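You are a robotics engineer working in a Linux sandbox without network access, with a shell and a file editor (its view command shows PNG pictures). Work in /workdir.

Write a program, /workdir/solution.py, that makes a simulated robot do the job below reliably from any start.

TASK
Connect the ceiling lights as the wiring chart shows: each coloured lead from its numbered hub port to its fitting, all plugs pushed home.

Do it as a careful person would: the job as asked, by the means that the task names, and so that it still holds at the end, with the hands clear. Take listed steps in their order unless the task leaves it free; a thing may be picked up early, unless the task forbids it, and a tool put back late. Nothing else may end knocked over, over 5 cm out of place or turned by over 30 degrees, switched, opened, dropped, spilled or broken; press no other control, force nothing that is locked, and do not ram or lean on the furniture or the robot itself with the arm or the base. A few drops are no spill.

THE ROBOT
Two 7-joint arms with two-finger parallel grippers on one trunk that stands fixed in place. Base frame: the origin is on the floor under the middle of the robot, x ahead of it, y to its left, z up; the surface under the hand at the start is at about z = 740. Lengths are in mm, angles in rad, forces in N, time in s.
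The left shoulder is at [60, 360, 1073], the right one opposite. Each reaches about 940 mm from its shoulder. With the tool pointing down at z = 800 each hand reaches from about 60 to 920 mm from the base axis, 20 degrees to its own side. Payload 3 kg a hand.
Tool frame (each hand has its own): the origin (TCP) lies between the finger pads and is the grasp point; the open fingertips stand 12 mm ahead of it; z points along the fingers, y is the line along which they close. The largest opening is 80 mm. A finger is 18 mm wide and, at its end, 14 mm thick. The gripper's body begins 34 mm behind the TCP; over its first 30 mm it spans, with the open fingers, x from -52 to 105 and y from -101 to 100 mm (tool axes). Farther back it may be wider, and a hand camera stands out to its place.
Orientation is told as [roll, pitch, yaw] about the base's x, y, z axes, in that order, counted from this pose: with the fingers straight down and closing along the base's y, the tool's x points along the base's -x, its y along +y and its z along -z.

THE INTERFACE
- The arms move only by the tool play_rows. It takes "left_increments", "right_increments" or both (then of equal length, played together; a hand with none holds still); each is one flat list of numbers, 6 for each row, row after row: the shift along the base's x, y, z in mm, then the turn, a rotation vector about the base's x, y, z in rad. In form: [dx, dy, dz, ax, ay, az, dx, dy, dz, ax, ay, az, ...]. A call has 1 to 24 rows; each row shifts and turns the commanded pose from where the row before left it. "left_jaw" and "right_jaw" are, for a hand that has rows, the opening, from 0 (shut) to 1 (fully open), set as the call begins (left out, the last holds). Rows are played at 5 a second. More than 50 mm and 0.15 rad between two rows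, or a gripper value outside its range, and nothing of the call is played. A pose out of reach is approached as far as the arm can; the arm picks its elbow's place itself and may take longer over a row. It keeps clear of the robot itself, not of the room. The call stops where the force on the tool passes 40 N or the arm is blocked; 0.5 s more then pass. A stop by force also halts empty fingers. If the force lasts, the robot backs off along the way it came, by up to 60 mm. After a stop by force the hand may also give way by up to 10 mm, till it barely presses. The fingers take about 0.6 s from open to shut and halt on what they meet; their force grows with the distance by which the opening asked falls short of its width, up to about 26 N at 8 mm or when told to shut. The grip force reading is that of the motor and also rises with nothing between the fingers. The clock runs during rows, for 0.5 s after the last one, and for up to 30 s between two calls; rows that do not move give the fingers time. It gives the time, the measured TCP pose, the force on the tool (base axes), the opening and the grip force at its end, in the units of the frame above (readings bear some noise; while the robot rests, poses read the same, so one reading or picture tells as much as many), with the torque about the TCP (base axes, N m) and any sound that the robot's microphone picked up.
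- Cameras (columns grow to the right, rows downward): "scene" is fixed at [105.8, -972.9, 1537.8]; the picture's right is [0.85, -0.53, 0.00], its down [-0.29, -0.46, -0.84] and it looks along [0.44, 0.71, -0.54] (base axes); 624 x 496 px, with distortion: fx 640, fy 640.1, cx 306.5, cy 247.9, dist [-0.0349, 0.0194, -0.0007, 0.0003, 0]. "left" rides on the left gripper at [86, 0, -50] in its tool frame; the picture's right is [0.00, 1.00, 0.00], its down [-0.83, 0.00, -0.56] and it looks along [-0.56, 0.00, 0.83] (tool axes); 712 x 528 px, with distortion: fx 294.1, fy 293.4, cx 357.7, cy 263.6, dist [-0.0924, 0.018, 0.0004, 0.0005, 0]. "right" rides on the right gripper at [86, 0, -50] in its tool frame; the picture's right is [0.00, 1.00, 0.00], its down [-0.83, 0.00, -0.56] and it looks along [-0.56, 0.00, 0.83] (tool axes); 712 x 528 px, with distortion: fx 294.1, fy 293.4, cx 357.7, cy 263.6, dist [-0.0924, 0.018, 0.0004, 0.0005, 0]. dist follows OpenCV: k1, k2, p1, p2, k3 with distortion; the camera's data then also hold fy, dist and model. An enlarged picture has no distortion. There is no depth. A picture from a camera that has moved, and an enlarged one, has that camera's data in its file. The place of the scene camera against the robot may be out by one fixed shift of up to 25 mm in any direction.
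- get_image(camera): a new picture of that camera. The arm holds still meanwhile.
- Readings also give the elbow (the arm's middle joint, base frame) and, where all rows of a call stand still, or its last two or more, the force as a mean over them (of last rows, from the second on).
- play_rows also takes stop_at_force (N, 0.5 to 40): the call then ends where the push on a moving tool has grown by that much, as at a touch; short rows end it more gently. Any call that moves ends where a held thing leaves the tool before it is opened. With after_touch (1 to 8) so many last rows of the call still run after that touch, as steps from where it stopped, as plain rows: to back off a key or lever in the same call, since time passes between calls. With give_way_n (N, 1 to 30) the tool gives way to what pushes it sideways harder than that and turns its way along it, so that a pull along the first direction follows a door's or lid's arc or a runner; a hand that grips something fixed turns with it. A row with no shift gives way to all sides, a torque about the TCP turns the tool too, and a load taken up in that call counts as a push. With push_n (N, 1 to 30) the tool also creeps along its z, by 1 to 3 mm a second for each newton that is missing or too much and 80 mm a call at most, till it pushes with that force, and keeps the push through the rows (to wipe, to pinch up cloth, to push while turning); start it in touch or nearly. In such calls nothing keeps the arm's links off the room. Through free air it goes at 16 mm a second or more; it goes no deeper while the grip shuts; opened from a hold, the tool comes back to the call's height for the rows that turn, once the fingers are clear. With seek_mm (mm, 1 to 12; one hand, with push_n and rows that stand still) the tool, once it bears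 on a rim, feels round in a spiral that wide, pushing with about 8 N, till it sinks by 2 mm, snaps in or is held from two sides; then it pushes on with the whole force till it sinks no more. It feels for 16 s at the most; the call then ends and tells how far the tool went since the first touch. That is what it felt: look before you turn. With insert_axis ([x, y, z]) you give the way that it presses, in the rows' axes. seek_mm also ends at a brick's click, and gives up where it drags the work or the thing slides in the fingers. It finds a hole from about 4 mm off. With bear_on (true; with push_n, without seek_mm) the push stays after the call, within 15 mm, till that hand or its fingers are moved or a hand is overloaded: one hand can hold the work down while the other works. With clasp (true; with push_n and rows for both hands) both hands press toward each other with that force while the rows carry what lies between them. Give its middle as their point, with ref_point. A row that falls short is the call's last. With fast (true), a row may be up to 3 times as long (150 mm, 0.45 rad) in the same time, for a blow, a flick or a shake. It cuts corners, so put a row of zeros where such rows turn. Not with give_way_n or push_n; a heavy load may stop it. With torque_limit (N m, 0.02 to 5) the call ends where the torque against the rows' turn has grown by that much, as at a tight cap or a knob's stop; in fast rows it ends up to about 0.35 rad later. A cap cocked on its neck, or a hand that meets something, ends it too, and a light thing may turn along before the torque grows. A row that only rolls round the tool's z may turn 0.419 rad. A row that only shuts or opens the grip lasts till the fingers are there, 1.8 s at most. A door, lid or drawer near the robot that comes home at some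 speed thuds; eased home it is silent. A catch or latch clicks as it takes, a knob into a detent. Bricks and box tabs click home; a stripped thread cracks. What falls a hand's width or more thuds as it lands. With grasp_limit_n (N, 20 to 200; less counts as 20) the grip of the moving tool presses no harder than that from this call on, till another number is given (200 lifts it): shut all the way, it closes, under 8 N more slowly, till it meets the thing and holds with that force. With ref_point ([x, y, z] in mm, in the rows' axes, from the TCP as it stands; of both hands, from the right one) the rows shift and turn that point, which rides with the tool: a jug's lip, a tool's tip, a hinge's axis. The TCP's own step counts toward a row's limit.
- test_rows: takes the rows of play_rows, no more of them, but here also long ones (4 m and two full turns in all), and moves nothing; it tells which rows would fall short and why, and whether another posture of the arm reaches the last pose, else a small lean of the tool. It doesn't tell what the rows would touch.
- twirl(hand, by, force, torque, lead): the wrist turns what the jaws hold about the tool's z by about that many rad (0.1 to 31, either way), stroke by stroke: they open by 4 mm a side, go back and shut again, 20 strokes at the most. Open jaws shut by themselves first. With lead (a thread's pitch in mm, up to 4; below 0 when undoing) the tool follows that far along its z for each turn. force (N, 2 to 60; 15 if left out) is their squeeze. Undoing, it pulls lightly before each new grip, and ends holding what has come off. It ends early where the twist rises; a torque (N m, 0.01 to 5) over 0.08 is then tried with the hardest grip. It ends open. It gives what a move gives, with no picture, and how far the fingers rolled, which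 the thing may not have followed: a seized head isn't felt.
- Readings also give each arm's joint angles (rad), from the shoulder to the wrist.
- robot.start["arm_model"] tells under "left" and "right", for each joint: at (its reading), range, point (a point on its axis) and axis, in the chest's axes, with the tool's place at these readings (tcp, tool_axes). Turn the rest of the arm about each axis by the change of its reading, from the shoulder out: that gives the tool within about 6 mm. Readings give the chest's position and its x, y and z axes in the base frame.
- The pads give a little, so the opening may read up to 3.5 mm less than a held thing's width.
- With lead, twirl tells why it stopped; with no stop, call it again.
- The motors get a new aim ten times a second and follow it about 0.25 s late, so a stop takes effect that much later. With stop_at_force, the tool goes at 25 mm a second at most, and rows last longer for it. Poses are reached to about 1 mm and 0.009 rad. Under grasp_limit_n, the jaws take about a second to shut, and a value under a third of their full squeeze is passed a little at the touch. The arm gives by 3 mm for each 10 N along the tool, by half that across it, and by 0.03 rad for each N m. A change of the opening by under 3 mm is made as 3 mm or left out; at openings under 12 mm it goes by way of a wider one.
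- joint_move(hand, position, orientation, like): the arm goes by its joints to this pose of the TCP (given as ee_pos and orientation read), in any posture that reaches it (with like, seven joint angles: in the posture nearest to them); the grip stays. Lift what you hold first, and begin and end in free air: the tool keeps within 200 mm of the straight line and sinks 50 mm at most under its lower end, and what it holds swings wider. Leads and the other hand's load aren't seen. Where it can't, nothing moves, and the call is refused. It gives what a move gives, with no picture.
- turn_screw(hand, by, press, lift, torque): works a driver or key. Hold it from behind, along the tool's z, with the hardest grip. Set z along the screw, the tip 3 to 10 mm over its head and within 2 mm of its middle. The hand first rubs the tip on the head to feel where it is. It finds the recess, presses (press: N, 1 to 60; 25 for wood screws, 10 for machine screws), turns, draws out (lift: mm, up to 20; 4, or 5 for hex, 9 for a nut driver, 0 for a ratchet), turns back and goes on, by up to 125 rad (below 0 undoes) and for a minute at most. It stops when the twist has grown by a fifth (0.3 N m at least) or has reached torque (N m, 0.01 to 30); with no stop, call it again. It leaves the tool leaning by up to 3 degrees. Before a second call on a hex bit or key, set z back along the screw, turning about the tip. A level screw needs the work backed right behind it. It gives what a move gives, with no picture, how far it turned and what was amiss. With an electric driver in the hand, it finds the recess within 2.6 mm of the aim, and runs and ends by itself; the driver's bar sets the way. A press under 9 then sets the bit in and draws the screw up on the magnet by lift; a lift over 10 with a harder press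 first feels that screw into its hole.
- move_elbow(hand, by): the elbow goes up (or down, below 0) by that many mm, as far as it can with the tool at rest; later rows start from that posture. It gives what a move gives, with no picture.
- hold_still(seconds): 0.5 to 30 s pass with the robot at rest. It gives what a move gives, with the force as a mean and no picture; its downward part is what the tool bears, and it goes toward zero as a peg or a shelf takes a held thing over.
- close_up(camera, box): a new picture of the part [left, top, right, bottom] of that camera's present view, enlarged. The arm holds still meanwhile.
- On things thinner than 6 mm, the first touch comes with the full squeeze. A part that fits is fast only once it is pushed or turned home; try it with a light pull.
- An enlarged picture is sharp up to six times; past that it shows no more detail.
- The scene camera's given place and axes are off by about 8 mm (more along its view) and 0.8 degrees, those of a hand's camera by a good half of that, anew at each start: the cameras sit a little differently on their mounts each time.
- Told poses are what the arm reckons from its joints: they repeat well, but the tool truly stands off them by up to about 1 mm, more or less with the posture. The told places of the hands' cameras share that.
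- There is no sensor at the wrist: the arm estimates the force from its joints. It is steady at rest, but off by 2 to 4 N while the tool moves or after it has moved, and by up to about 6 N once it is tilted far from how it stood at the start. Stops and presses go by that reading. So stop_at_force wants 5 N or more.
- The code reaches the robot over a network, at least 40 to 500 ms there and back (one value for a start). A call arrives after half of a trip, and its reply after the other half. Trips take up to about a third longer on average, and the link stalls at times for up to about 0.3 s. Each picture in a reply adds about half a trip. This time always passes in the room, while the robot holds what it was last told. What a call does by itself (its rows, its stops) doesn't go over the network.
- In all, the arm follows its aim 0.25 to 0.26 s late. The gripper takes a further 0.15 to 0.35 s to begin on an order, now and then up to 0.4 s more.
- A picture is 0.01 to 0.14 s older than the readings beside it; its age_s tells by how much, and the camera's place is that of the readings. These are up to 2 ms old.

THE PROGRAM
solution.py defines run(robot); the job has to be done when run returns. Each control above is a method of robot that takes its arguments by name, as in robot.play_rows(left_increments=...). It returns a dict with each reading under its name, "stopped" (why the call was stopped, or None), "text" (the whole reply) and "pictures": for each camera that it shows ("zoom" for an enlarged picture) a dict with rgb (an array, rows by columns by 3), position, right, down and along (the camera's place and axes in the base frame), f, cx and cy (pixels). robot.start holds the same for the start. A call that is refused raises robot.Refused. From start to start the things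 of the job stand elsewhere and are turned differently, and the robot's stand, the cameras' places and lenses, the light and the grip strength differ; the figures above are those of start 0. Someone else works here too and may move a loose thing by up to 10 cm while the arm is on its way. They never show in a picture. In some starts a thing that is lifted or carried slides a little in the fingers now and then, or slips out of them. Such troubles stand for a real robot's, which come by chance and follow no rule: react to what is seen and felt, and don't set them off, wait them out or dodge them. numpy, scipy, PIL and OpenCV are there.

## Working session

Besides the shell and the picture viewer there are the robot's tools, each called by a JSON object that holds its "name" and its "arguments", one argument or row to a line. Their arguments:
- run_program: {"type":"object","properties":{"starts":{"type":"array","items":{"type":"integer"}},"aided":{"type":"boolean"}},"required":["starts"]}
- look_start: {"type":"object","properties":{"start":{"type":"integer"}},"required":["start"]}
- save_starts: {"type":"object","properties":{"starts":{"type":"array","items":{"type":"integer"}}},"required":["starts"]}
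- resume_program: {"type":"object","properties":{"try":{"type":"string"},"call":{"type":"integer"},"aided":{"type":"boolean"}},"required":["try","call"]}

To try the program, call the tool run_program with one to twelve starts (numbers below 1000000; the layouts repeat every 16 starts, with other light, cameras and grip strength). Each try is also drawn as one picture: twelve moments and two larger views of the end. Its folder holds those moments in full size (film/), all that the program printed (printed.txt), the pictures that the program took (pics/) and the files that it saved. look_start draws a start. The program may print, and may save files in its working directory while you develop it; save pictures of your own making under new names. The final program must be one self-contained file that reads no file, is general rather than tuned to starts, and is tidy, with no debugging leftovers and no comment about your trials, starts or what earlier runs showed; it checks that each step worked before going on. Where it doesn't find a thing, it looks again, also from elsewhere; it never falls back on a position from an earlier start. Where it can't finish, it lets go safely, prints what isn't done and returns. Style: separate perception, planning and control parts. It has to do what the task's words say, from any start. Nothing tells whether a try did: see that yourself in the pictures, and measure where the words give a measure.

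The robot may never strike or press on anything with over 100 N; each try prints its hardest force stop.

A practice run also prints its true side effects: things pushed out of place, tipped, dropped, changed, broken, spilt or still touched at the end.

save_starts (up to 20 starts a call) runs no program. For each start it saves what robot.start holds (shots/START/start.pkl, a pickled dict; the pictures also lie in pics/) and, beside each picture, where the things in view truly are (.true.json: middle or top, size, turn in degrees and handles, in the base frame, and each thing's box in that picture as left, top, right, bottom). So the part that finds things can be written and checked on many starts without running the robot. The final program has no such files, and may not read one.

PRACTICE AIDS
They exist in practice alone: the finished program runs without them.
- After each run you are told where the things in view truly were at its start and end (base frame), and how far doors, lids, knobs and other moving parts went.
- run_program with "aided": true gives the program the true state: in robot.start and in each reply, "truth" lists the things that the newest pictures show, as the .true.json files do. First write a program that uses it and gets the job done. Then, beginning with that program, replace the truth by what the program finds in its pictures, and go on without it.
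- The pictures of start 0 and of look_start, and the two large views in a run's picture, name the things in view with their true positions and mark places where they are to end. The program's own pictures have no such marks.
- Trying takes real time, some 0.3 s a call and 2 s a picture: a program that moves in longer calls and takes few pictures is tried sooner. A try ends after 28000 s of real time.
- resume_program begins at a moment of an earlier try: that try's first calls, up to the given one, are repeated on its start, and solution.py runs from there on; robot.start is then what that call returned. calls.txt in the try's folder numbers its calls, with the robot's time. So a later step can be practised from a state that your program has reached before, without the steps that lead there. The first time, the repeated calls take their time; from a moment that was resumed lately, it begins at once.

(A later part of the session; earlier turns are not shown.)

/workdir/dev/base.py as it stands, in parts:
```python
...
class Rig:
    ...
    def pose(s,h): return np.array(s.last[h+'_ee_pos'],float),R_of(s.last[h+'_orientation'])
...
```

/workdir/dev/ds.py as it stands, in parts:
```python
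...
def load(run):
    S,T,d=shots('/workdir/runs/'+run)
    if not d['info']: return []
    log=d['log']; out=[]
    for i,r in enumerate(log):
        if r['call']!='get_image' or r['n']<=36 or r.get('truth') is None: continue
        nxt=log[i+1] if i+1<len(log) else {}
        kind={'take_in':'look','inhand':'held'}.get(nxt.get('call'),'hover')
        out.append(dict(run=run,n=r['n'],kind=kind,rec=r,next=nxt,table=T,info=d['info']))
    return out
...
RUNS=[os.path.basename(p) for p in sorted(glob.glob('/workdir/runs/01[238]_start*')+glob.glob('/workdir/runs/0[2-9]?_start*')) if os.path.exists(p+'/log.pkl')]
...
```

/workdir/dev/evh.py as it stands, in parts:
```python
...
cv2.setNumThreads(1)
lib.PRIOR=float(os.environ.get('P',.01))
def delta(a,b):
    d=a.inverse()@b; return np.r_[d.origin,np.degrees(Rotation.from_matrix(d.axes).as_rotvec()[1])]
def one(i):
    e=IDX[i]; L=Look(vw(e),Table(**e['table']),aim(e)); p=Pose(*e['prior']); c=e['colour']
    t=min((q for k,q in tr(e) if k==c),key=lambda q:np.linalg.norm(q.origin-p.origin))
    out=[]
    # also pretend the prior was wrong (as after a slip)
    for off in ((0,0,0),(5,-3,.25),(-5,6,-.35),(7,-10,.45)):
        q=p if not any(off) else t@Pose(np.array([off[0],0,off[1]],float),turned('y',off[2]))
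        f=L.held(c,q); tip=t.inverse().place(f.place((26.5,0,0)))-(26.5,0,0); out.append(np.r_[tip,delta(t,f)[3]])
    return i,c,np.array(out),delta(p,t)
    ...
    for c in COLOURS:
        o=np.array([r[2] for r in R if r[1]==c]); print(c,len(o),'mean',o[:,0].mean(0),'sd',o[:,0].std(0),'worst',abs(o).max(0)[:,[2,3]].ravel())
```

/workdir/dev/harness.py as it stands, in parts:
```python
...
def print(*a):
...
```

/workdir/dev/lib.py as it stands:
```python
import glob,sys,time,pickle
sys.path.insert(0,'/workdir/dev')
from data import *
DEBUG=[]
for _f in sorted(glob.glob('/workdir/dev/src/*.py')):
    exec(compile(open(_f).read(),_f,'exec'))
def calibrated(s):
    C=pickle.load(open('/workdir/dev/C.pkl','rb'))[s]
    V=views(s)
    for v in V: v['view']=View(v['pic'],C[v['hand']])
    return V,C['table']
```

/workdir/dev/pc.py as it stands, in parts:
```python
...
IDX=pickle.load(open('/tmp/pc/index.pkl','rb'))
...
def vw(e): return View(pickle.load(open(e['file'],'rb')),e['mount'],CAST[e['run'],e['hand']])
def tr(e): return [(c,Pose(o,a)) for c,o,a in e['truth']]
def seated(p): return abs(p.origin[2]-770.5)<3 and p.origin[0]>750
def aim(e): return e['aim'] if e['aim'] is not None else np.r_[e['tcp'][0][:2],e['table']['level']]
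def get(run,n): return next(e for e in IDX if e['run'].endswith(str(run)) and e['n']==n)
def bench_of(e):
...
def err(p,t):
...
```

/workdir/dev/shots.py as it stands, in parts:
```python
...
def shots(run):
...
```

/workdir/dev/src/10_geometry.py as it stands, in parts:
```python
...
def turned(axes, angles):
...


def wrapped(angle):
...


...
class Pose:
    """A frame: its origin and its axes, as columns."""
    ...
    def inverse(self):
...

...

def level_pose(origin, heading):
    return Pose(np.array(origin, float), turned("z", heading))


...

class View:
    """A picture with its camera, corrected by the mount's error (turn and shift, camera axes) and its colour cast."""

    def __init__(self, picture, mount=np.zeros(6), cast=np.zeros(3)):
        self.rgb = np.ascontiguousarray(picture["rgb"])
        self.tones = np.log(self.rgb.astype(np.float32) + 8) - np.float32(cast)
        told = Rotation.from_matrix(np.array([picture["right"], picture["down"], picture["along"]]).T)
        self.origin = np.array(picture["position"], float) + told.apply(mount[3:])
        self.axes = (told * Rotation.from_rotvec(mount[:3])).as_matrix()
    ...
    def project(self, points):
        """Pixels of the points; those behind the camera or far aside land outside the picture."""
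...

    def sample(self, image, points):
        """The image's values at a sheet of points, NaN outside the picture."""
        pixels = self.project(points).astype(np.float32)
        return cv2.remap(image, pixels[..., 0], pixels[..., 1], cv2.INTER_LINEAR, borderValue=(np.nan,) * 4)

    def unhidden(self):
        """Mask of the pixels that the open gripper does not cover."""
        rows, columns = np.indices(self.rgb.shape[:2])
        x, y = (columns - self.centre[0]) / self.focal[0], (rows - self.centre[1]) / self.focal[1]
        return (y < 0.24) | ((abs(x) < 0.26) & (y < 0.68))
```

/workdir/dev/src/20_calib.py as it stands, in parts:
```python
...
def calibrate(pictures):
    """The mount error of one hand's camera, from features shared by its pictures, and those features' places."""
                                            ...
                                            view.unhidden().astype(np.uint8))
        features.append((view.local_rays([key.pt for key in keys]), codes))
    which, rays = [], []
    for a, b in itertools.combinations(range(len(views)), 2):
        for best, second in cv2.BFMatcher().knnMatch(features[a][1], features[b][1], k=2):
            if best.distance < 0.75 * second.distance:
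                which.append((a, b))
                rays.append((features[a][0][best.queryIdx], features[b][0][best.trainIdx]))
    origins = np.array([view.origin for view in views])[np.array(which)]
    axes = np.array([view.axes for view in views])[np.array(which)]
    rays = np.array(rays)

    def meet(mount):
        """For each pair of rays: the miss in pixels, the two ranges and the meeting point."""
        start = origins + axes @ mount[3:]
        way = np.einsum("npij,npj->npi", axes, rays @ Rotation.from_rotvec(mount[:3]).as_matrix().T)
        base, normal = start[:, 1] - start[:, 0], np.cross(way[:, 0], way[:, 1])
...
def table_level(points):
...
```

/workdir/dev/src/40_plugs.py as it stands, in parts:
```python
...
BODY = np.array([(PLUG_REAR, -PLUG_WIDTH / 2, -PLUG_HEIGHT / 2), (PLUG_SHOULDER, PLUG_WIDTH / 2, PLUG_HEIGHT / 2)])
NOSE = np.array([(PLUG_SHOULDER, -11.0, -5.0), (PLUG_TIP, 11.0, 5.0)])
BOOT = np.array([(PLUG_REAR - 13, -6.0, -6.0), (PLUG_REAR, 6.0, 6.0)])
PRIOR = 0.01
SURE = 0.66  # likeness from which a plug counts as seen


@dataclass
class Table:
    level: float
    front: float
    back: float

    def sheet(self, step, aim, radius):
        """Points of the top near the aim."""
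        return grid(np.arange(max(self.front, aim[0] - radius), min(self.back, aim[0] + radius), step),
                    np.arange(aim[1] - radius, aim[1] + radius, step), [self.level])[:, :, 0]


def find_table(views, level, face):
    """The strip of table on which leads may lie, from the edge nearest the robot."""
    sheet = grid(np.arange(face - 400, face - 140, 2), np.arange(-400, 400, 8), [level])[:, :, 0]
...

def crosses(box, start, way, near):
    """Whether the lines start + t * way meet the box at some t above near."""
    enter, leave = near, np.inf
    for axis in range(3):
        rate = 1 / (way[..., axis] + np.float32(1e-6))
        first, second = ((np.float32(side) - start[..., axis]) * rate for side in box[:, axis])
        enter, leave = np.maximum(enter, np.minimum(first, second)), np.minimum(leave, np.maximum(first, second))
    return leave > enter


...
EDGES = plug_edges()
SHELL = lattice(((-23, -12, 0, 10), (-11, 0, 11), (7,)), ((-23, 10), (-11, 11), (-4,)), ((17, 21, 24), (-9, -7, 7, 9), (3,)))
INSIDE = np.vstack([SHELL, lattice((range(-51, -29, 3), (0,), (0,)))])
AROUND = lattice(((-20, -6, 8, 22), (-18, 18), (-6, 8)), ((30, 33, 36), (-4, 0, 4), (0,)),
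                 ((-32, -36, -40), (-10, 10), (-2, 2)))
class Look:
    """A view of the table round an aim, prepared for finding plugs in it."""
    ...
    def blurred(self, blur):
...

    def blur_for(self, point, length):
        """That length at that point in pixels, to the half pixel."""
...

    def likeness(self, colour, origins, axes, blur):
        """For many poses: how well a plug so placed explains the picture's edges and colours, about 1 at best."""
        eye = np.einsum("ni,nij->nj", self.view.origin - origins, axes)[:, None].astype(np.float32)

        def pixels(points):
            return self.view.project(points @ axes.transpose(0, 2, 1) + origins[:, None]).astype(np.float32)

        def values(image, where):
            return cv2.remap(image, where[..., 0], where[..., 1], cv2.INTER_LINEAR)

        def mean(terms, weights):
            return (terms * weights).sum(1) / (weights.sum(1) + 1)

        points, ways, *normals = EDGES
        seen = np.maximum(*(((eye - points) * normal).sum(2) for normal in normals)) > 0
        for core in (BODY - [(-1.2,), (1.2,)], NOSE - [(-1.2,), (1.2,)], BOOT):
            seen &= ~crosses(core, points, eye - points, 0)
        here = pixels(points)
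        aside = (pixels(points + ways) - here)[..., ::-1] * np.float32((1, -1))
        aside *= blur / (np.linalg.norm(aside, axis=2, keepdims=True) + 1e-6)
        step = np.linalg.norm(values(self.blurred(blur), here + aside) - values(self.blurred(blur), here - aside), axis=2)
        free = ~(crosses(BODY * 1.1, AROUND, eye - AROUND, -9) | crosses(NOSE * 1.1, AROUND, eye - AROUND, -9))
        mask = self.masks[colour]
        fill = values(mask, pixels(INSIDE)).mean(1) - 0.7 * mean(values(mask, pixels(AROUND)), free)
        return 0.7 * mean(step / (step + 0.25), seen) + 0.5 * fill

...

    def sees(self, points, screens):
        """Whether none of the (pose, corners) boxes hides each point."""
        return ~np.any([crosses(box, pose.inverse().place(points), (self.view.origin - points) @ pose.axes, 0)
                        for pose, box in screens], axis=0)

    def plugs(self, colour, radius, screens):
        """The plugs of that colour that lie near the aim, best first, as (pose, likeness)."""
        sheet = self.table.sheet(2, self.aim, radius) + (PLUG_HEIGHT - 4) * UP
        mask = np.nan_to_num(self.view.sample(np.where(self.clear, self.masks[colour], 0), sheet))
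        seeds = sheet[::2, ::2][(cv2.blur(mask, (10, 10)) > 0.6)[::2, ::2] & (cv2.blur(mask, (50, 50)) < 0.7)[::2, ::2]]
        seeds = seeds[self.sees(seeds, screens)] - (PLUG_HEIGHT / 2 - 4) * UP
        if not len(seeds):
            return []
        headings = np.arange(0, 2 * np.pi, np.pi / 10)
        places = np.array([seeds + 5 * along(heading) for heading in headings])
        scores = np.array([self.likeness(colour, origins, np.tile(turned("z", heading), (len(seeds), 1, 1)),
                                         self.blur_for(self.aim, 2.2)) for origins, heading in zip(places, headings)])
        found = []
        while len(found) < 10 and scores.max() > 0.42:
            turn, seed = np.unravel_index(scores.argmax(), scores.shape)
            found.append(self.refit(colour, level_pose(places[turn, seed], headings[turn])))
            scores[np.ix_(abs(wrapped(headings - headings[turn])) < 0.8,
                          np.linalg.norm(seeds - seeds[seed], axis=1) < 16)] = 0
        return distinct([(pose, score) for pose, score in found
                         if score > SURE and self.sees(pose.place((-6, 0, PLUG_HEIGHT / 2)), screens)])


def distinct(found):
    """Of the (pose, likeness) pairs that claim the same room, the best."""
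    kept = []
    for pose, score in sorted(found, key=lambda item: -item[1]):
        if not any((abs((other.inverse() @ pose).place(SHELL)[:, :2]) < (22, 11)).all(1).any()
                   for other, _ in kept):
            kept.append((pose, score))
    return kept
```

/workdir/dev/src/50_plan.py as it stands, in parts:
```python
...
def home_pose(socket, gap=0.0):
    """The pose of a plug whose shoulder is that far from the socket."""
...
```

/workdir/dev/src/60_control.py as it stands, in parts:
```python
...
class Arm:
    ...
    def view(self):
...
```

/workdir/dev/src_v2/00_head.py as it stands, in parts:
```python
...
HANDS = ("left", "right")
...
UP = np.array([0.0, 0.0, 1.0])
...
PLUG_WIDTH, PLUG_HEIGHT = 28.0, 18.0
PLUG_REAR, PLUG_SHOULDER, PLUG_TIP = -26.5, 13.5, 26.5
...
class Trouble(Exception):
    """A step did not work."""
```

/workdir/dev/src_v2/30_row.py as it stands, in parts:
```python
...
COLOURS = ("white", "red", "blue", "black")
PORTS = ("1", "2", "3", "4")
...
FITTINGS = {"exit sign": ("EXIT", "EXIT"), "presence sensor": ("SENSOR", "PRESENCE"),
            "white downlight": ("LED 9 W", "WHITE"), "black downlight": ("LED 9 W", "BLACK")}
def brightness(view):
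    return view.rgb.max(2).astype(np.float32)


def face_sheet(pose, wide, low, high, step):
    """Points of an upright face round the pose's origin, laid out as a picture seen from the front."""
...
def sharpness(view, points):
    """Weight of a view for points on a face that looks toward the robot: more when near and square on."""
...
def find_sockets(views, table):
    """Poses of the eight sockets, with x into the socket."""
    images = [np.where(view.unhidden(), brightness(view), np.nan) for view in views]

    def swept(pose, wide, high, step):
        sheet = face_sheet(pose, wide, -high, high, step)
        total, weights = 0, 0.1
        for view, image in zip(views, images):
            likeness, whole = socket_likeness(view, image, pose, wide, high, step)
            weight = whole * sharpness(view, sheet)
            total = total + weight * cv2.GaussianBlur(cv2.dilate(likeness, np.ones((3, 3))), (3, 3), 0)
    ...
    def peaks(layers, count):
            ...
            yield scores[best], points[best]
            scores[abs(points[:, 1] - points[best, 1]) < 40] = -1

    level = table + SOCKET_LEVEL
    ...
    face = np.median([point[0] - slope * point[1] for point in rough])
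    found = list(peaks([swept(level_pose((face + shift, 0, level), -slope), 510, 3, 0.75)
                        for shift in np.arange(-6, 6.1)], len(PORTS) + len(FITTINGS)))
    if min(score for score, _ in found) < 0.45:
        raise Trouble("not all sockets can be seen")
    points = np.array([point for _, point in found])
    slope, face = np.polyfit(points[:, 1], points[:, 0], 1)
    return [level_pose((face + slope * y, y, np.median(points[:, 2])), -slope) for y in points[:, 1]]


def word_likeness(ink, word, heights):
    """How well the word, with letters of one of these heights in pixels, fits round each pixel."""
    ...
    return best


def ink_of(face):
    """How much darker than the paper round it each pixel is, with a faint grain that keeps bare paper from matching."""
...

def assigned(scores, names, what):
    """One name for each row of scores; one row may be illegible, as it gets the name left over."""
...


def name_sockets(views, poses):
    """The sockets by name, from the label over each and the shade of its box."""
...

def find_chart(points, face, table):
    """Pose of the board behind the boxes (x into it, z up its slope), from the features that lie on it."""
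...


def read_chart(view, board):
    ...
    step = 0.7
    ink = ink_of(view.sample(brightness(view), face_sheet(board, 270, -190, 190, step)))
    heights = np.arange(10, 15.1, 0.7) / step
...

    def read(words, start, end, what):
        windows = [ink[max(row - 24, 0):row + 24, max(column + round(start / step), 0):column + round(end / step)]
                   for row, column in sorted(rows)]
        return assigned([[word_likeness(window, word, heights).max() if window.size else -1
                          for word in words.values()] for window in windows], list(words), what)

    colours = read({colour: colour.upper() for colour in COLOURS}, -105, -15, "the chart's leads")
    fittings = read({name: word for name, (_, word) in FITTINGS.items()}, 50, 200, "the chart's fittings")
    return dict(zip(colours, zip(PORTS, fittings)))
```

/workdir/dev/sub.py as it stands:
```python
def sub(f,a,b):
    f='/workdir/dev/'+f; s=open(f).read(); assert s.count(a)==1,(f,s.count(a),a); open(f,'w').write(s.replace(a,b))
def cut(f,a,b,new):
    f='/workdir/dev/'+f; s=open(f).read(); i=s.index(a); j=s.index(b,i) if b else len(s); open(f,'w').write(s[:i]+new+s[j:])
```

```bash
cd /workdir/dev; python - <<'E'
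from sub import *
cut('src/40_plugs.py',"    def likeness(","    def sees(",'''    def edges(self, poses, blur):
        """For many poses: how strongly the picture shows each edge point, and whether that point is in sight."""
        eye = poses.inverse().place([self.view.origin]).astype(np.float32)
        points, ways, *normals = EDGES
        seen = np.maximum(*(((eye - points) * normal).sum(2) for normal in normals)) > 0
        for core in (BODY - [(-1.2,), (1.2,)], NOSE - [(-1.2,), (1.2,)], BOOT):
            seen &= ~crosses(core, points, eye - points, 0)
        here = self.view.project(poses.place(points))
        aside = (self.view.project(poses.place(points + ways)) - here)[..., ::-1] * (1, -1)
        aside *= blur / (np.linalg.norm(aside, axis=2, keepdims=True) + 1e-6)
        step = np.linalg.norm(values_at(self.blurred(blur), here + aside) - values_at(self.blurred(blur), here - aside), axis=2)
        return step / (step + 0.25), seen

    def tint(self, colour, points):
        return self.view.sample(self.masks[colour], points, outside=0)

    def likeness(self, colour, poses, blur):
        """For many poses: how well a plug so placed explains the picture's edges and colours, about 1 at best."""
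        eye = poses.inverse().place([self.view.origin]).astype(np.float32)
        free = ~(crosses(BODY * 1.1, AROUND, eye - AROUND, -9) | crosses(NOSE * 1.1, AROUND, eye - AROUND, -9))
        fill = self.tint(colour, poses.place(INSIDE)).mean(1) - 0.7 * weighted(self.tint(colour, poses.place(AROUND)), free)
        return 0.7 * weighted(*self.edges(poses, blur)) + 0.5 * fill

    def held_likeness(self, colour, poses, blur):
        """The like for a plug between the fingers, where every further edge in sight counts in favour."""
        strength, seen = self.edges(poses, blur)
        ahead = AROUND[AROUND[:, 0] > 5]
        fill = self.tint(colour, poses.place(SHELL)).mean(1) - 0.7 * self.tint(colour, poses.place(ahead)).mean(1)
        return ((strength - 0.15) * seen).sum(1) / 32 + fill

    def fit(self, measure, colour, pose, spread, rounds, finest):
        """The best pose near this one, and its measure; spread is in the plug's own shifts and turns."""
        random, best, spread = np.random.default_rng(0), np.zeros(6), np.array(spread, float)
        for k in range(rounds):
            tries = best + random.normal(size=(160, 6)) * spread
            tries[0] = best
            poses = Poses(pose.place(tries[:, :3]), pose.axes @ Rotation.from_rotvec(tries[:, 3:]).as_matrix())
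            scores = measure(colour, poses, self.blur_for(pose.origin, 1.6 if k < rounds / 2 else finest))
            elite = tries[np.argsort(-scores)[:14]]
            best, spread = elite.mean(0), 0.25 * spread + 0.75 * elite.std(0)
        return Pose(poses.origins[scores.argmax()], poses.axes[scores.argmax()]), scores.max()

    def refit(self, colour, pose):
        return self.fit(self.likeness, colour, pose, (2.5, 2.5, 0, 0, 0, 0.12), 7, 0.8)

    def held(self, colour, pose):
        """The pose of a plug in the fingers, which may have slid or tipped away from that one."""
        starts = [pose @ Pose((rise - 13 * pitch) * UP, turned("y", pitch)) for pitch in (0, -0.3, 0.3) for rise in (0, -5, 6)]
        return max((self.fit(self.held_likeness, colour, start, (2.5, 0.6, 2.5, 0, 0.1, 0), 12, 0.4) for start in starts),
                   key=lambda item: item[1])[0]

''')
sub('src/40_plugs.py',"PRIOR = 0.01\n","")
sub('src/40_plugs.py','''def crosses(''','''def weighted(terms, weights):
    return (terms * weights).sum(1) / (weights.sum(1) + 1)


def crosses(''')
sub('src/40_plugs.py',"        eye = poses.inverse().place([self.view.origin]).astype(np.float32)\n        points,","        eye = poses.local(self.view.origin)\n        points,")
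sub('src/40_plugs.py',"poses.inverse().place([self.view.origin]).astype(np.float32)","poses.local(self.view.origin)")
sub('src/40_plugs.py',"""self.likeness(colour, origins, np.tile(turned("z", heading), (len(seeds), 1, 1)),
                                         self.blur_for(self.aim, 2.2)) for origins, heading in zip(places, headings)])""","""self.likeness(colour, Poses(origins, turned("z", heading)[None]), self.blur_for(self.aim, 2.2))
                           for origins, heading in zip(places, headings)])""")
sub('src/10_geometry.py','''def level_pose(''','''@dataclass
class Poses:
    """Many frames at once."""
    origins: np.ndarray
    axes: np.ndarray

    def place(self, points):
        return points @ self.axes.transpose(0, 2, 1) + self.origins[:, None]

    def local(self, point):
        return ((point - self.origins)[:, None] @ self.axes).astype(np.float32)


def level_pose(''')
cut('src/10_geometry.py',"    def sample(","    def unhidden(",'''    def sample(self, image, points, outside=np.nan):
        """The image's values at a sheet of points."""
        return values_at(image, self.project(points), outside)

''')
sub('src/10_geometry.py','''class View:''','''def values_at(image, pixels, outside=0):
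    return cv2.remap(image, pixels.astype(np.float32), None, cv2.INTER_LINEAR, borderValue=(outside,) * 4)


class View:''')
sub('evh.py',"lib.PRIOR=float(os.environ.get('P',.01))\n","")
E
OMP_NUM_THREADS=1 python evh.py | tail -4
cat > evp.py <<'E'
from pc import *
import multiprocessing as mp, lib
from evh import delta
cv2.setNumThreads(1)
def one(i):
    e=IDX[i]; b=bench_of(e); L=Look(vw(e),b.table,aim(e)); out=[]
    for c,p in tr(e):
        if seated(p) or np.linalg.norm((p.origin-aim(e))[:2])>(80 if e['kind']=='look' else 45): continue
        pitched=abs(p.axes[2,0])>.07 or p.origin[2]>751.5
        if not pitched and i%8: continue
        t=level_pose((*p.origin[:2],b.table.level+9),p.heading)
        f,s=L.refit(c,t)
        g,s2=max((L.fit(L.likeness,c,f@Pose(abs(pi)*25*UP,turned('y',pi)),(2.5,1,2,0,.08,.03),9,.8) for pi in (0,-.25,.2)),key=lambda a:a[1])
        out.append((e['run'],e['n'],e['kind'],c,pitched,delta(t,p),s,err(f,p),s2,delta(p,g)))
    return out
ids=[i for i,e in enumerate(IDX) if e['kind']!='held' and not(e['run']=='012_start17' and e['n']>200)]
with mp.Pool(2) as P: R=sum(P.map(one,ids,4),[])
for r in R:
    if r[4]: print(*r[:4],'z,pitch',r[5][2:].round(),'level',round(r[6],2),r[7].round(1),'free',round(r[8],2),r[9].round(1))
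for k in('look','hover'):
    X=np.array([[r[8]-r[6],*r[9]] for r in R if not r[4] and r[2]==k]); print(k,len(X),'gain',np.percentile(X[:,0],[50,90,100]),'mean',X[:,1:].mean(0),'sd',X[:,1:].std(0),abs(X[:,1:]).max(0))
E
OMP_NUM_THREADS=1 python evp.py
```

```text
white 8 mean [-0.18  0.47 -1.12  2.39] sd [0.52 1.   0.65 0.8 ] worst [1.99 3.31 1.27 2.85 1.78 4.55 2.07 3.71]
red 8 mean [-0.31  0.09 -0.19  1.11] sd [0.56 1.21 1.2  1.1 ] worst [2.67 2.83 2.28 2.34 2.28 2.41 2.04 2.21]
blue 6 mean [ 0.09  0.47 -0.47  1.15] sd [0.42 0.45 0.72 0.46] worst [1.68 1.87 1.15 1.22 0.73 1.24 1.04 1.03]
black 9 mean [-0.89  0.44 -1.18  1.52] sd [0.68 0.56 1.15 1.17] worst [2.62 2.84 1.94 2.37 5.21 5.37 1.9  2.67]
012_start17 172 look red z,pitch [ 2. -7.] level 0.88 [-3.5 -0.4  0.2] free 0.89 [-0.8 -0.9  0.7 -0.6]
012_start17 175 hover red z,pitch [ 2. -7.] level 0.92 [-3.9 -2.   0.3] free 0.93 [-0.7 -1.6  1.   0.1]
013_start22 304 look blue z,pitch [ 2. 10.] level 0.9 [ 0.1  1.6 -5.5] free 0.91 [-1.1  0.6  0.3 -3.8]
013_start22 315 look blue z,pitch [ 2. 10.] level 0.85 [-0.2  0.3 -3.4] free 0.89 [-1.8 -0.8  2.5  1.4]
013_start22 318 hover blue z,pitch [ 2. 10.] level 0.81 [-0.8 -0.2 -0.8] free 0.92 [-2.1 -0.3  1.7  0.5]
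013_start22 337 look blue z,pitch [2. 9.] level 0.89 [-0.5  2.2 -5.1] free 0.91 [-1.2  1.2  0.1 -3.9]
018_start17 167 look red z,pitch [ 1. -5.] level 0.88 [-2.6 -1.2  0.6] free 0.89 [-3.5 -0.8 -2.8  4.1]
018_start17 170 hover red z,pitch [ 1. -5.] level 0.92 [-2.9 -1.8  1. ] free 0.92 [-3.3 -1.9 -2.1  3.4]
018_start17 183 look red z,pitch [  6. -17.] level 0.77 [ 2.3  1.1 -1.7] free 0.83 [ 1.   1.6 -1.  -0.8]
018_start17 193 look red z,pitch [  6. -17.] level 0.79 [ 2.9 -2.4 -2.8] free 0.88 [ 1.3 -0.7 -0.2  1.9]
018_start17 213 look red z,pitch [  6. -17.] level 0.83 [0.3 3.2 4.4] free 0.91 [ 0.9  0.9 -0.7  1.8]
018_start17 217 hover red z,pitch [  6. -17.] level 0.89 [-3.8  1.1 -1. ] free 0.93 [-1.3  1.1  0.2  3. ]
look 117 gain [0.   0.01 0.02] mean [ 0.14 -0.03  0.57  0.08] sd [1.48 0.96 2.13 2.88] [ 4.16  2.82  7.52 12.68]
hover 36 gain [0.01 0.03 0.04] mean [-0.22  0.35 -0.27  2.05] sd [1.9  0.93 1.91 3.64] [ 4.9   2.49  3.96 13.71]
```

```bash
cd /workdir/dev; python shots.py ../runs/013_start31 1-32; cat > t.py <<'E'
from shots import *
S,T,d=shots('../runs/013_start31'); ns=sorted(S)[:14]; print(ns)
V=[];P=[]
for h in HANDS:
    pics=[]
    for n in ns:
        if S[n]['hand']==h:
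            p=json.load(open(S[n]['file'][:-3]+'json')); p['rgb']=np.array(Image.open(S[n]['file']).convert('RGB')); pics.append(p)
    m,f=calibrate(pics); print(h,m*[57,57,57,1,1,1],len(f)); V+=[View(p,m) for p in pics[:-1]]; P.append(f)
lv=table_level(np.vstack(P)); print(lv)
import inspect,lib
src=open('src/30_row.py').read().replace("    if min(score for score, _ in found) < 0.45:","    print(np.array(rough),slope,face,[(round(float(s),2),p.round(1).tolist()) for s,p in found])\n    if 0:")
exec(src,vars(lib)); lib.find_sockets(V,lv)
E
python t.py
```

```text
[3, 5, 7, 9, 11, 13, 15, 18, 20, 22, 24, 26, 28, 30]
left [-0.8   0.06 -0.48  0.43  0.51 -4.82] 1065
right [ 0.36 -0.31 -0.34  0.88 -0.78 -3.62] 719
740.5645149423059
[[ 774.     27.    772.06]
 [ 774.    -25.5   772.06]
 [ 774.    -76.5   772.06]
 [ 774.     78.    772.06]
 [ 774.   -297.    772.06]] 0.0 774.0 [(0.79, [774.0, -296.2, 773.6]), (0.78, [773.0, 297.8, 769.1]), (0.78, [774.0, -25.5, 770.6]), (0.77, [774.0, -77.2, 770.6]), (0.77, [774.0, 26.2, 770.6]), (0.76, [774.0, 78.8, 770.6]), (0.72, [775.0, 182.2, 769.1]), (0.43, [776.0, -181.5, 770.6])]
```

View /workdir/v/m.png

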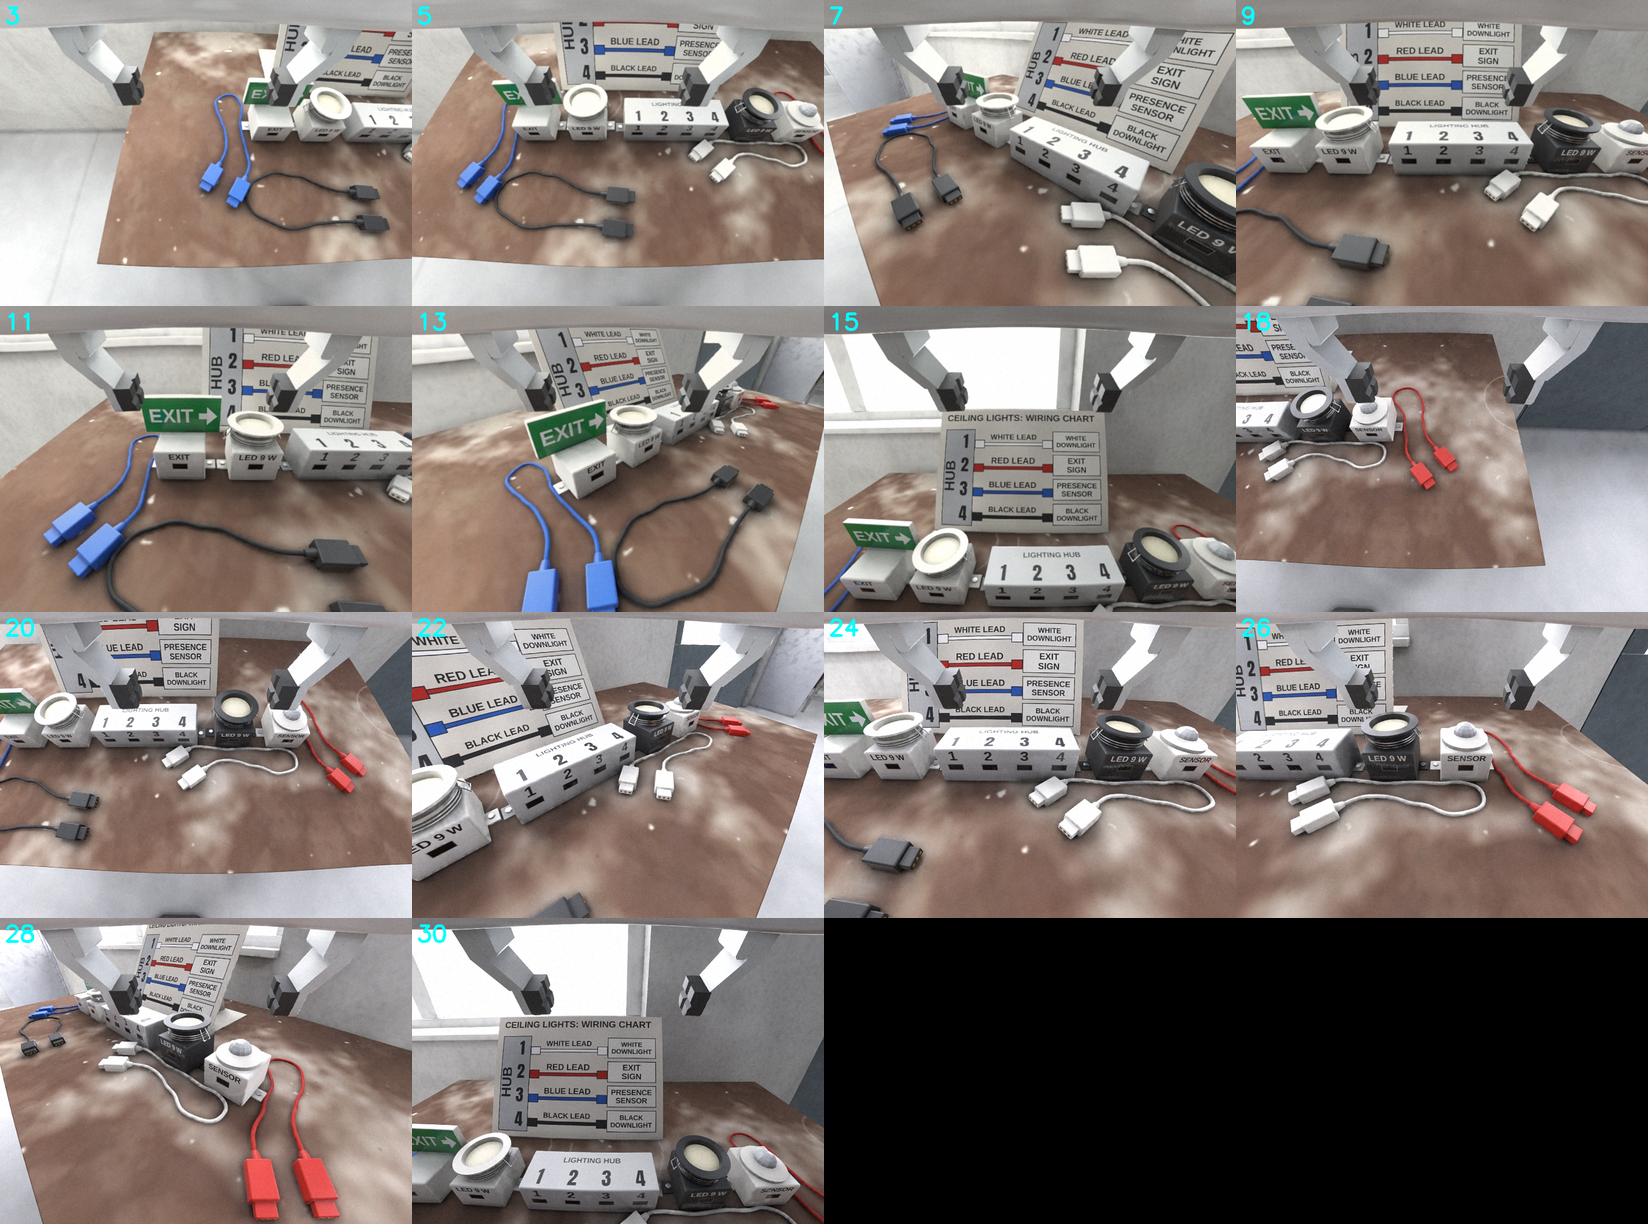

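```bash
cd /workdir/dev; cat > evs.py <<'E'
from ds import *
import lib, multiprocessing as mp
cv2.setNumThreads(1)
src=open('src/30_row.py').read().replace("len(PORTS) + len(FITTINGS)))","9)); DEBUG.append(found); found=found[:8]").replace("< 0.45:","< 0:")
exec(src,vars(lib))
def one(run):
    S,T,d=shots('/workdir/runs/'+run); ns=sorted(S)[:14]; V=[];P=[]
    for h in HANDS:
        pics=[]
        for n in ns:
            if S[n]['hand']==h:
                p=json.load(open(S[n]['file'][:-3]+'json')); p['rgb']=np.array(Image.open(S[n]['file']).convert('RGB')); pics.append(p)
        m,f=calibrate(pics); V+=[View(p,m) for p in pics[:-1]]; P.append(f)
    lv=table_level(np.vstack(P)); so=lib.find_sockets(V,lv); F=lib.DEBUG[-1]
    Q=np.array(sorted([p.origin for p in so],key=lambda p:p[1])); o=round(Q[:,1].mean()/50)*50
    names=lib.name_sockets(V,so)
    return run,round(lv,1),np.array([s for s,_ in F[-3:]]),'dy',(Q[:,1]-o-np.array([-297,-182,-78,-26,26,78,182,297])).round(1),'x',Q[[0,-1],0].round(1),'z',Q[0,2].round(1),''.join(k[0] for k in sorted(names,key=lambda k:-names[k].origin[1]))
with mp.Pool(2) as P:
    for r in P.map(one,sys.argv[1:] or RUNS,1): print(*r)
E
OMP_NUM_THREADS=1 python evs.py
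```

```text
012_start16 740.0 [0.79 0.63 0.34] dy [0.8 0.5 0.8 0.5 0.2 0.  0.2 0. ] x [774.9 773.8] z 770.7 ew1234bp
012_start17 740.5 [0.67 0.62 0.29] dy [2.2 2.  1.5 1.2 1.  0.8 1.  0.8] x [774.5 774. ] z 770.9 ew1234bp
012_start18 740.4 [0.77 0.68 0.31] dy [ 0.8  0.5  0.8  0.5  0.2  0.  -0.5  0. ] x [775.3 774.2] z 770.8 ew1234bp
012_start19 740.2 [0.78 0.64 0.32] dy [-0.8 -0.2  0.  -0.2 -0.5  0.   0.2  0.8] x [775.6 774.7] z 770.6 ew1234bp
012_start20 740.2 [0.78 0.67 0.37] dy [ 1.2  1.   0.5  0.2  0.  -0.2  0.  -1. ] x [774. 774.] z 771.0 ew1234bp
012_start21 740.2 [0.77 0.55 0.31] dy [2.2 2.  1.5 1.2 1.8 1.5 1.  0.8] x [775.  773.8] z 769.9 ew1234bp
013_start22 740.5 [0.79 0.6  0.38] dy [ 0.5  0.2 -0.2 -0.5  0.  -0.2 -0.8 -1. ] x [772.7 774. ] z 771.2 ew1234bp
013_start23 740.8 [0.78 0.68 0.32] dy [-1.5 -1.8 -1.5 -1.8 -2.  -1.5 -2.  -1.5] x [773.4 773.8] z 771.5 ew1234bp
013_start24 739.6 [0.8  0.65 0.34] dy [-0.8 -1.  -0.8 -1.  -1.2 -0.8 -0.5  0. ] x [774.4 773.6] z 771.1 ew1234bp
013_start25 740.6 [0.77 0.67 0.31] dy [ 0.8  0.5  0.   0.5  0.2  0.  -0.5  0. ] x [774.2 773.1] z 771.3 ew1234bp
013_start26 740.7 [0.78 0.66 0.35] dy [ 0.   0.5  0.  -0.2  0.2  0.  -0.5 -0.8] x [774. 774.] z 770.7 ew1234bp
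013_start27 740.3 [0.78 0.62 0.37] dy [-0.2 -0.5 -0.2 -0.5 -0.8 -1.  -0.8 -0.2] x [773.6 774.6] z 771.0 ew1234bp
013_start28 739.6 [0.76 0.66 0.36] dy [ 2.   1.8  0.5  1.   0.8  0.5  0.  -1. ] x [775. 773.] z 769.6 ew1234bp
013_start29 740.8 [0.77 0.59 0.33] dy [-0.5 -0.8  0.2 -0.8 -0.2 -0.5 -0.2 -0.5] x [774.5 775. ] z 770.4 ew1234bp
013_start30 739.9 [0.79 0.63 0.32] dy [-0.8 -1.   0.8  0.5  0.2  0.8  1.   1.5] x [775.1 774.7] z 769.9 ew1234bp
013_start31 740.6 [0.72 0.43 0.31] dy [0.8 0.5 0.8 0.5 0.2 0.8 0.2 0.8] x [774.8 773.7] z 770.6 ew1234bp
018_start17 740.6 [0.68 0.61 0.31] dy [1.5 1.2 1.5 1.2 1.  0.8 1.  0.8] x [774.3 773.9] z 771.3 ew1234bp
018_start23 740.4 [0.78 0.69 0.31] dy [-1.5 -1.8 -1.5 -1.8 -2.  -1.5 -2.  -1.5] x [773.5 774.2] z 770.4 ew1234bp
018_start25 740.8 [0.77 0.64 0.32] dy [0.8 0.5 0.8 0.5 0.2 0.  0.2 0. ] x [774.3 773.2] z 770.8 ew1234bp
018_start26 740.6 [0.78 0.67 0.35] dy [0.8 0.5 0.8 0.5 0.2 0.  0.2 0. ] x [773.3 774.2] z 770.6 ew1234bp
```

```bash
cd /workdir/dev; python - <<'E'
from sub import *
sub('src/30_row.py','"""Poses of the eight sockets, with x into the socket."""','"""The sockets and a few runners-up, as (pose, likeness), with x into the socket."""')
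cut('src/30_row.py',"    found = list(peaks(","def word_likeness",'''    found = list(peaks([swept(level_pose((face + shift, 0, level), -slope), 510, 3, 0.75)
                        for shift in np.arange(-6, 6.1)], len(PORTS) + len(FITTINGS) + 2))
    plain = np.array([point for score, point in found if score > 0.55])
    if len(plain) < 6:
        raise Trouble("the sockets cannot be seen")
    slope, face = np.polyfit(plain[:, 1], plain[:, 0], 1)
    return [(level_pose((face + slope * y, y, np.median(plain[:, 2])), -slope), score) for score, (_, y, _) in found]


''')
cut('src/30_row.py',"def assigned(","def find_chart",'''def name_sockets(views, found):
    """The sockets by name, from the label over each; the black downlight's label is light on dark."""
    labels = {port: (port, (28, 31, 34)) for port in PORTS}
    labels.update({name: (label, (18, 19.5, 21)) for name, (label, _) in FITTINGS.items()})
    scores = []
    for pose, likeness in found:
        seen = (view.sample(brightness(view), face_sheet(pose, 36, 5, 34, 0.5))
                for view in sorted(views, key=lambda view: -sharpness(view, pose.origin)))
        faces = list(itertools.islice((face for face in seen if np.isfinite(face).all()), 2))
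        scores.append([likeness + max((word_likeness(ink_of(255 - face if name == "black downlight" else face), *label).max()
                                       for face in faces), default=0) for name, label in labels.items()])
    rows, columns = linear_sum_assignment(scores, maximize=True)
    DEBUG.append((np.array(scores),rows,columns))
    if np.array(scores)[rows, columns].min() < 0.95:
        raise Trouble("the labels on the boxes cannot be read")
    return {list(labels)[column]: found[row][0] for row, column in zip(rows, columns)}


''')
sub('src/30_row.py',"    return view.rgb.max(2).astype(np.float32)","    return np.where(view.unhidden(), view.rgb.max(2).astype(np.float32), np.nan)")
sub('src/30_row.py',"[np.where(view.unhidden(), brightness(view), np.nan) for view in views]","[brightness(view) for view in views]")
sub('src/30_row.py',"ink_of(view.sample(brightness(view), face_sheet(board","ink_of(view.sample(view.rgb.max(2).astype(np.float32), face_sheet(board")
cut('src/30_row.py',"    def read(words","    colours = read",'''    def read(words, start, end, what):
        """One of the words for each row; one row may be illegible, as it gets the word left over."""
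        windows = [ink[max(row - 24, 0):row + 24, max(column + round(start / step), 0):column + round(end / step)]
                   for row, column in sorted(rows)]
        scores = np.array([[word_likeness(window, word, heights).max() if window.size else -1
                            for word in words.values()] for window in windows])
        chosen = linear_sum_assignment(scores, maximize=True)
        if np.sort(scores[chosen])[1] < 0.6:
            raise Trouble(f"{what} cannot be read")
        return [list(words)[column] for column in chosen[1]]

''')
cut('evs.py',"src=open","def one",'')
cut('evs.py',"    lv=table_level","with mp",'''    lv=table_level(np.vstack(P)); names=lib.name_sockets(V,lib.find_sockets(V,lv)); sc,r,c=lib.DEBUG[-1]
    Q=np.array(sorted([p.origin for p in names.values()],key=lambda p:p[1])); o=round(Q[:,1].mean()/50)*50
    alt=[]
    for a,b in zip(r,c):
        s=sc.copy(); s[a,b]=-9; alt.append(sc[r,c].sum()-s[linear_sum_assignment(s,maximize=True)].sum())
    rest=np.delete(sc,r,0).max()
    return run,round(lv,1),sc[r,c][np.argsort(c)],'rest',round(rest,2),'margin',round(min(alt),2),'dy',abs(Q[:,1]-o-np.array([-297,-182,-78,-26,26,78,182,297])).max().round(1),''.join(k[0] for k in sorted(names,key=lambda k:-names[k].origin[1]))
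''')
E
OMP_NUM_THREADS=1 python evs.py
```

```text
012_start16 740.0 [1.79 1.85 1.85 1.85 1.74 1.75 1.76 1.56] rest 1.03 margin 0.21 dy 0.8 ew1234bp
012_start17 740.5 [1.8  1.84 1.85 1.85 1.72 1.43 1.76 1.57] rest 1.07 margin 0.21 dy 2.2 ew1234bp
012_start18 740.4 [1.78 1.86 1.86 1.85 1.7  1.79 1.69 1.61] rest 1.07 margin 0.2 dy 0.8 ew1234bp
012_start19 740.2 [1.79 1.85 1.86 1.85 1.72 1.73 1.69 1.57] rest 1.0 margin 0.21 dy 0.8 ew1234bp
012_start20 740.2 [1.78 1.84 1.82 1.83 1.73 1.75 1.75 1.58] rest 1.16 margin 0.21 dy 1.2 ew1234bp
012_start21 740.2 [1.75 1.83 1.82 1.81 1.74 1.75 1.7  1.48] rest 1.04 margin 0.19 dy 2.2 ew1234bp
013_start22 740.5 [1.83 1.85 1.85 1.83 1.71 1.69 1.75 1.44] rest 1.13 margin 0.2 dy 1.0 ew1234bp
013_start23 740.8 [1.78 1.85 1.86 1.86 1.72 1.75 1.7  1.61] rest 1.02 margin 0.19 dy 2.0 ew1234bp
013_start24 739.6 [1.8  1.87 1.87 1.86 1.75 1.76 1.71 1.56] rest 1.06 margin 0.22 dy 1.2 ew1234bp
013_start25 740.6 [1.76 1.84 1.85 1.84 1.72 1.75 1.7  1.61] rest 1.06 margin 0.19 dy 0.8 ew1234bp
013_start26 740.7 [1.81 1.86 1.85 1.85 1.71 1.73 1.71 1.56] rest 1.04 margin 0.2 dy 0.8 ew1234bp
013_start27 740.3 [1.8  1.85 1.84 1.83 1.74 1.75 1.76 1.52] rest 1.17 margin 0.21 dy 1.0 ew1234bp
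013_start28 739.6 [1.75 1.78 1.77 1.74 1.71 1.77 1.74 1.57] rest 1.14 margin 0.21 dy 2.0 ew1234bp
013_start29 740.8 [1.78 1.82 1.82 1.79 1.68 1.75 1.76 1.49] rest 1.05 margin 0.21 dy 0.8 ew1234bp
013_start30 739.9 [1.78 1.85 1.85 1.84 1.77 1.74 1.74 1.54] rest 1.04 margin 0.21 dy 1.5 ew1234bp
013_start31 740.6 [1.66 1.76 1.76 1.76 1.73 1.73 1.63 1.36] rest 0.96 margin 0.2 dy 0.8 ew1234bp
018_start17 740.6 [1.79 1.85 1.85 1.86 1.72 1.4  1.74 1.58] rest 1.03 margin 0.2 dy 1.5 ew1234bp
018_start23 740.4 [1.79 1.86 1.86 1.86 1.7  1.76 1.7  1.61] rest 1.08 margin 0.19 dy 2.0 ew1234bp
018_start25 740.8 [1.76 1.84 1.85 1.84 1.72 1.73 1.69 1.57] rest 1.03 margin 0.19 dy 0.8 ew1234bp
018_start26 740.6 [1.81 1.86 1.85 1.85 1.71 1.74 1.7  1.56] rest 0.99 margin 0.21 dy 0.8 ew1234bp
```

```bash
cd /workdir/dev; python - <<'E'
from sub import *
sub('src/30_row.py',"    DEBUG.append((np.array(scores),rows,columns))\n","")
sub('src/30_row.py',".min() < 0.95",".min() < 1.2")
sub('src/20_calib.py',"    origins = np.array([view.origin","""    if len(which) < 50:
        raise Trouble("the pictures have too little in common")
    origins = np.array([view.origin""")
# ---- perception of plugs
cut('src/40_plugs.py',"    def fit(","    def fit(",'''    def seated_likeness(self, colour, poses, blur):
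        """The like for a plug whose nose is hidden in a socket."""
        strength, seen = self.edges(poses, blur)
        outer, behind = INSIDE[INSIDE[:, 0] < PLUG_SHOULDER], AROUND[AROUND[:, 0] < PLUG_REAR - 8]
        fill = self.tint(colour, poses.place(outer)).mean(1) - 0.7 * self.tint(colour, poses.place(behind)).mean(1)
        return 0.7 * weighted(strength, seen & (EDGES[0, :, 0] < PLUG_SHOULDER - 2)) + 0.5 * fill

''')
cut('src/40_plugs.py',"    def held(","    def sees(",'''    def held(self, colour, pose):
        """The pose of a plug in the fingers, which may have slid or tipped away from that one, and its likeness."""
        starts = [pose @ Pose((rise - 13 * pitch) * UP, turned("y", pitch)) for pitch in (0, -0.3, 0.3) for rise in (0, -5, 6)]
        return max((self.fit(self.held_likeness, colour, start, (2.5, 0.6, 2.5, 0, 0.1, 0), 12, 0.4) for start in starts),
                   key=lambda item: item[1])

    def gap(self, colour, home):
        """How far the plug stands out from that pose in its socket; None if none is seen there."""
        pose, score = max((self.fit(self.seated_likeness, colour, home @ level_pose((-out, 0, 0), 0), (2, 1, 0, 0, 0, 0), 7, 0.8)
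                           for out in (0, 5, 10)), key=lambda item: item[1])
        DEBUG.append((score,(home.inverse() @ pose).origin))
        return -(home.inverse() @ pose).origin[0] if score > SURE else None

''')
cut('src/40_plugs.py',"        found = []\n        while len(found)","def distinct",'''        found = []
        while len(found) < 14 and scores.max() > 0.42:
            turn, seed = np.unravel_index(scores.argmax(), scores.shape)
            found.append(self.refit(colour, level_pose(places[turn, seed], headings[turn])))
            if found[-1][1] > SURE:
                found.append(self.refit(colour, found[-1][0] @ level_pose((-7, 0, 0), np.pi)))
            scores[np.ix_(abs(wrapped(headings - headings[turn])) < 0.8,
                          np.linalg.norm(seeds - seeds[seed], axis=1) < 16)] = 0
        return [(pose, score, colour) for pose, score in found
                if score > SURE and self.sees(pose.place((-6, 0, PLUG_HEIGHT / 2)), screens)]


''')
sub('src/40_plugs.py','''The plugs of that colour that lie near the aim, best first, as (pose, likeness).''','''Sightings, as (pose, likeness, colour), of plugs that lie near the aim; some may claim the same room.''')
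cut('src/40_plugs.py',"def distinct",None,'''def distinct(sightings):
    """Of the sightings that claim the same room, the best; best first."""
    kept = []
    for sighting in sorted(sightings, key=lambda item: -item[1]):
        if not any((abs((other.inverse() @ sighting[0]).place(SHELL)[:, :2]) < (22, 11)).all(1).any()
                   for other, _, _ in kept):
            kept.append(sighting)
    return kept
''')
sub('evh.py',"f=L.held(c,q);","f,sc=L.held(c,q);")
sub('evh.py',"np.r_[tip,delta(t,f)[3]])","np.r_[tip,delta(t,f)[3],sc,max(L.held(k,q)[1] for k in COLOURS if k!=c) if not any(off) else 0])")
sub('evh.py',"'worst',abs(o).max(0)[:,[2,3]].ravel())","'worst',abs(o).max(0)[:,[2,3]].ravel(),'score',o[...,4].min(),o[...,5].max())")
E
OMP_NUM_THREADS=1 python evh.py | tail -4
cat > evg.py <<'E'
from pc import *
import multiprocessing as mp, lib
cv2.setNumThreads(1)
def one(i):
    e=IDX[i]; b=bench_of(e); L=Look(vw(e),b.table,aim(e)); out=[]
    for l in b.leads:
        for k,s in l.sockets.items():
            h=home_pose(s)
            if abs(h.origin[1]-aim(e)[1])<70 and aim(e)[0]>660:
                L.gap(l.colour,h); sc,o=lib.DEBUG[-1]; out.append((l.colour,k,k in l.seated,sc,o,e['run'],e['n']))
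    return out
ids=[i for i,e in enumerate(IDX) if e['kind']=='look']
with mp.Pool(2) as P: R=sum(P.map(one,ids,4),[])
for k in sorted({r[:2] for r in R}):
    Y=np.array([[r[3],*r[4][:2]] for r in R if r[:2]==k and r[2]]); N=np.array([r[3] for r in R if r[:2]==k and not r[2]])
    print(k,len(Y),len(Y) and (np.percentile(Y[:,0],[0,10,50]),'x',np.percentile(Y[:,1],[0,10,50,90,100])),'absent',len(N),np.sort(N)[-3:])
E
OMP_NUM_THREADS=1 python evg.py
```

```text
white 8 mean [-0.18  0.47 -1.12  2.39  1.91  0.92] sd [0.52 1.   0.65 0.8  0.03 0.03] worst [1.99 3.31 1.27 2.85 1.78 4.55 2.07 3.71] score 1.8742491006851196 0.9593073725700378
red 8 mean [-0.31  0.09 -0.19  1.11  1.75  0.76] sd [0.56 1.21 1.2  1.1  0.04 0.03] worst [2.67 2.83 2.28 2.34 2.28 2.41 2.04 2.21] score 1.6785330772399902 0.8164384961128235
blue 6 mean [ 0.09  0.47 -0.47  1.15  1.78  0.78] sd [0.42 0.45 0.72 0.46 0.05 0.05] worst [1.68 1.87 1.15 1.22 0.73 1.24 1.04 1.03] score 1.6861600875854492 0.8397190570831299
black 9 mean [-0.89  0.44 -1.18  1.52  1.59  0.6 ] sd [0.68 0.56 1.15 1.17 0.06 0.06] worst [2.62 2.84 1.94 2.37 5.21 5.37 1.9  2.67] score 1.515174388885498 0.7368500828742981
('black', 'port 4') 0 0 absent 36 [0.44 0.48 0.48]
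('black', 'the black downlight') 0 0 absent 32 [0.37 0.38 0.38]
('blue', 'port 3') 4 (array([0.93, 0.93, 0.94]), 'x', array([0.77, 0.96, 1.47, 1.96, 2.15])) absent 17 [0.15 0.16 0.19]
('blue', 'the presence sensor') 1 (array([0.92, 0.92, 0.92]), 'x', array([0.55, 0.55, 0.55, 0.55, 0.55])) absent 26 [0.25 0.26 0.28]
('red', 'port 2') 7 (array([0.9 , 0.9 , 0.93]), 'x', array([-1.83, -1.61, -1.24, -0.74, -0.58])) absent 15 [0.17 0.25 0.27]
('red', 'the exit sign') 35 (array([0.97, 0.97, 1.  ]), 'x', array([0.46, 0.55, 0.86, 1.09, 1.26])) absent 29 [0.24 0.24 0.24]
('white', 'port 1') 0 0 absent 48 [0.19 0.19 0.19]
('white', 'the white downlight') 0 0 absent 49 [0.22 0.23 0.23]
```

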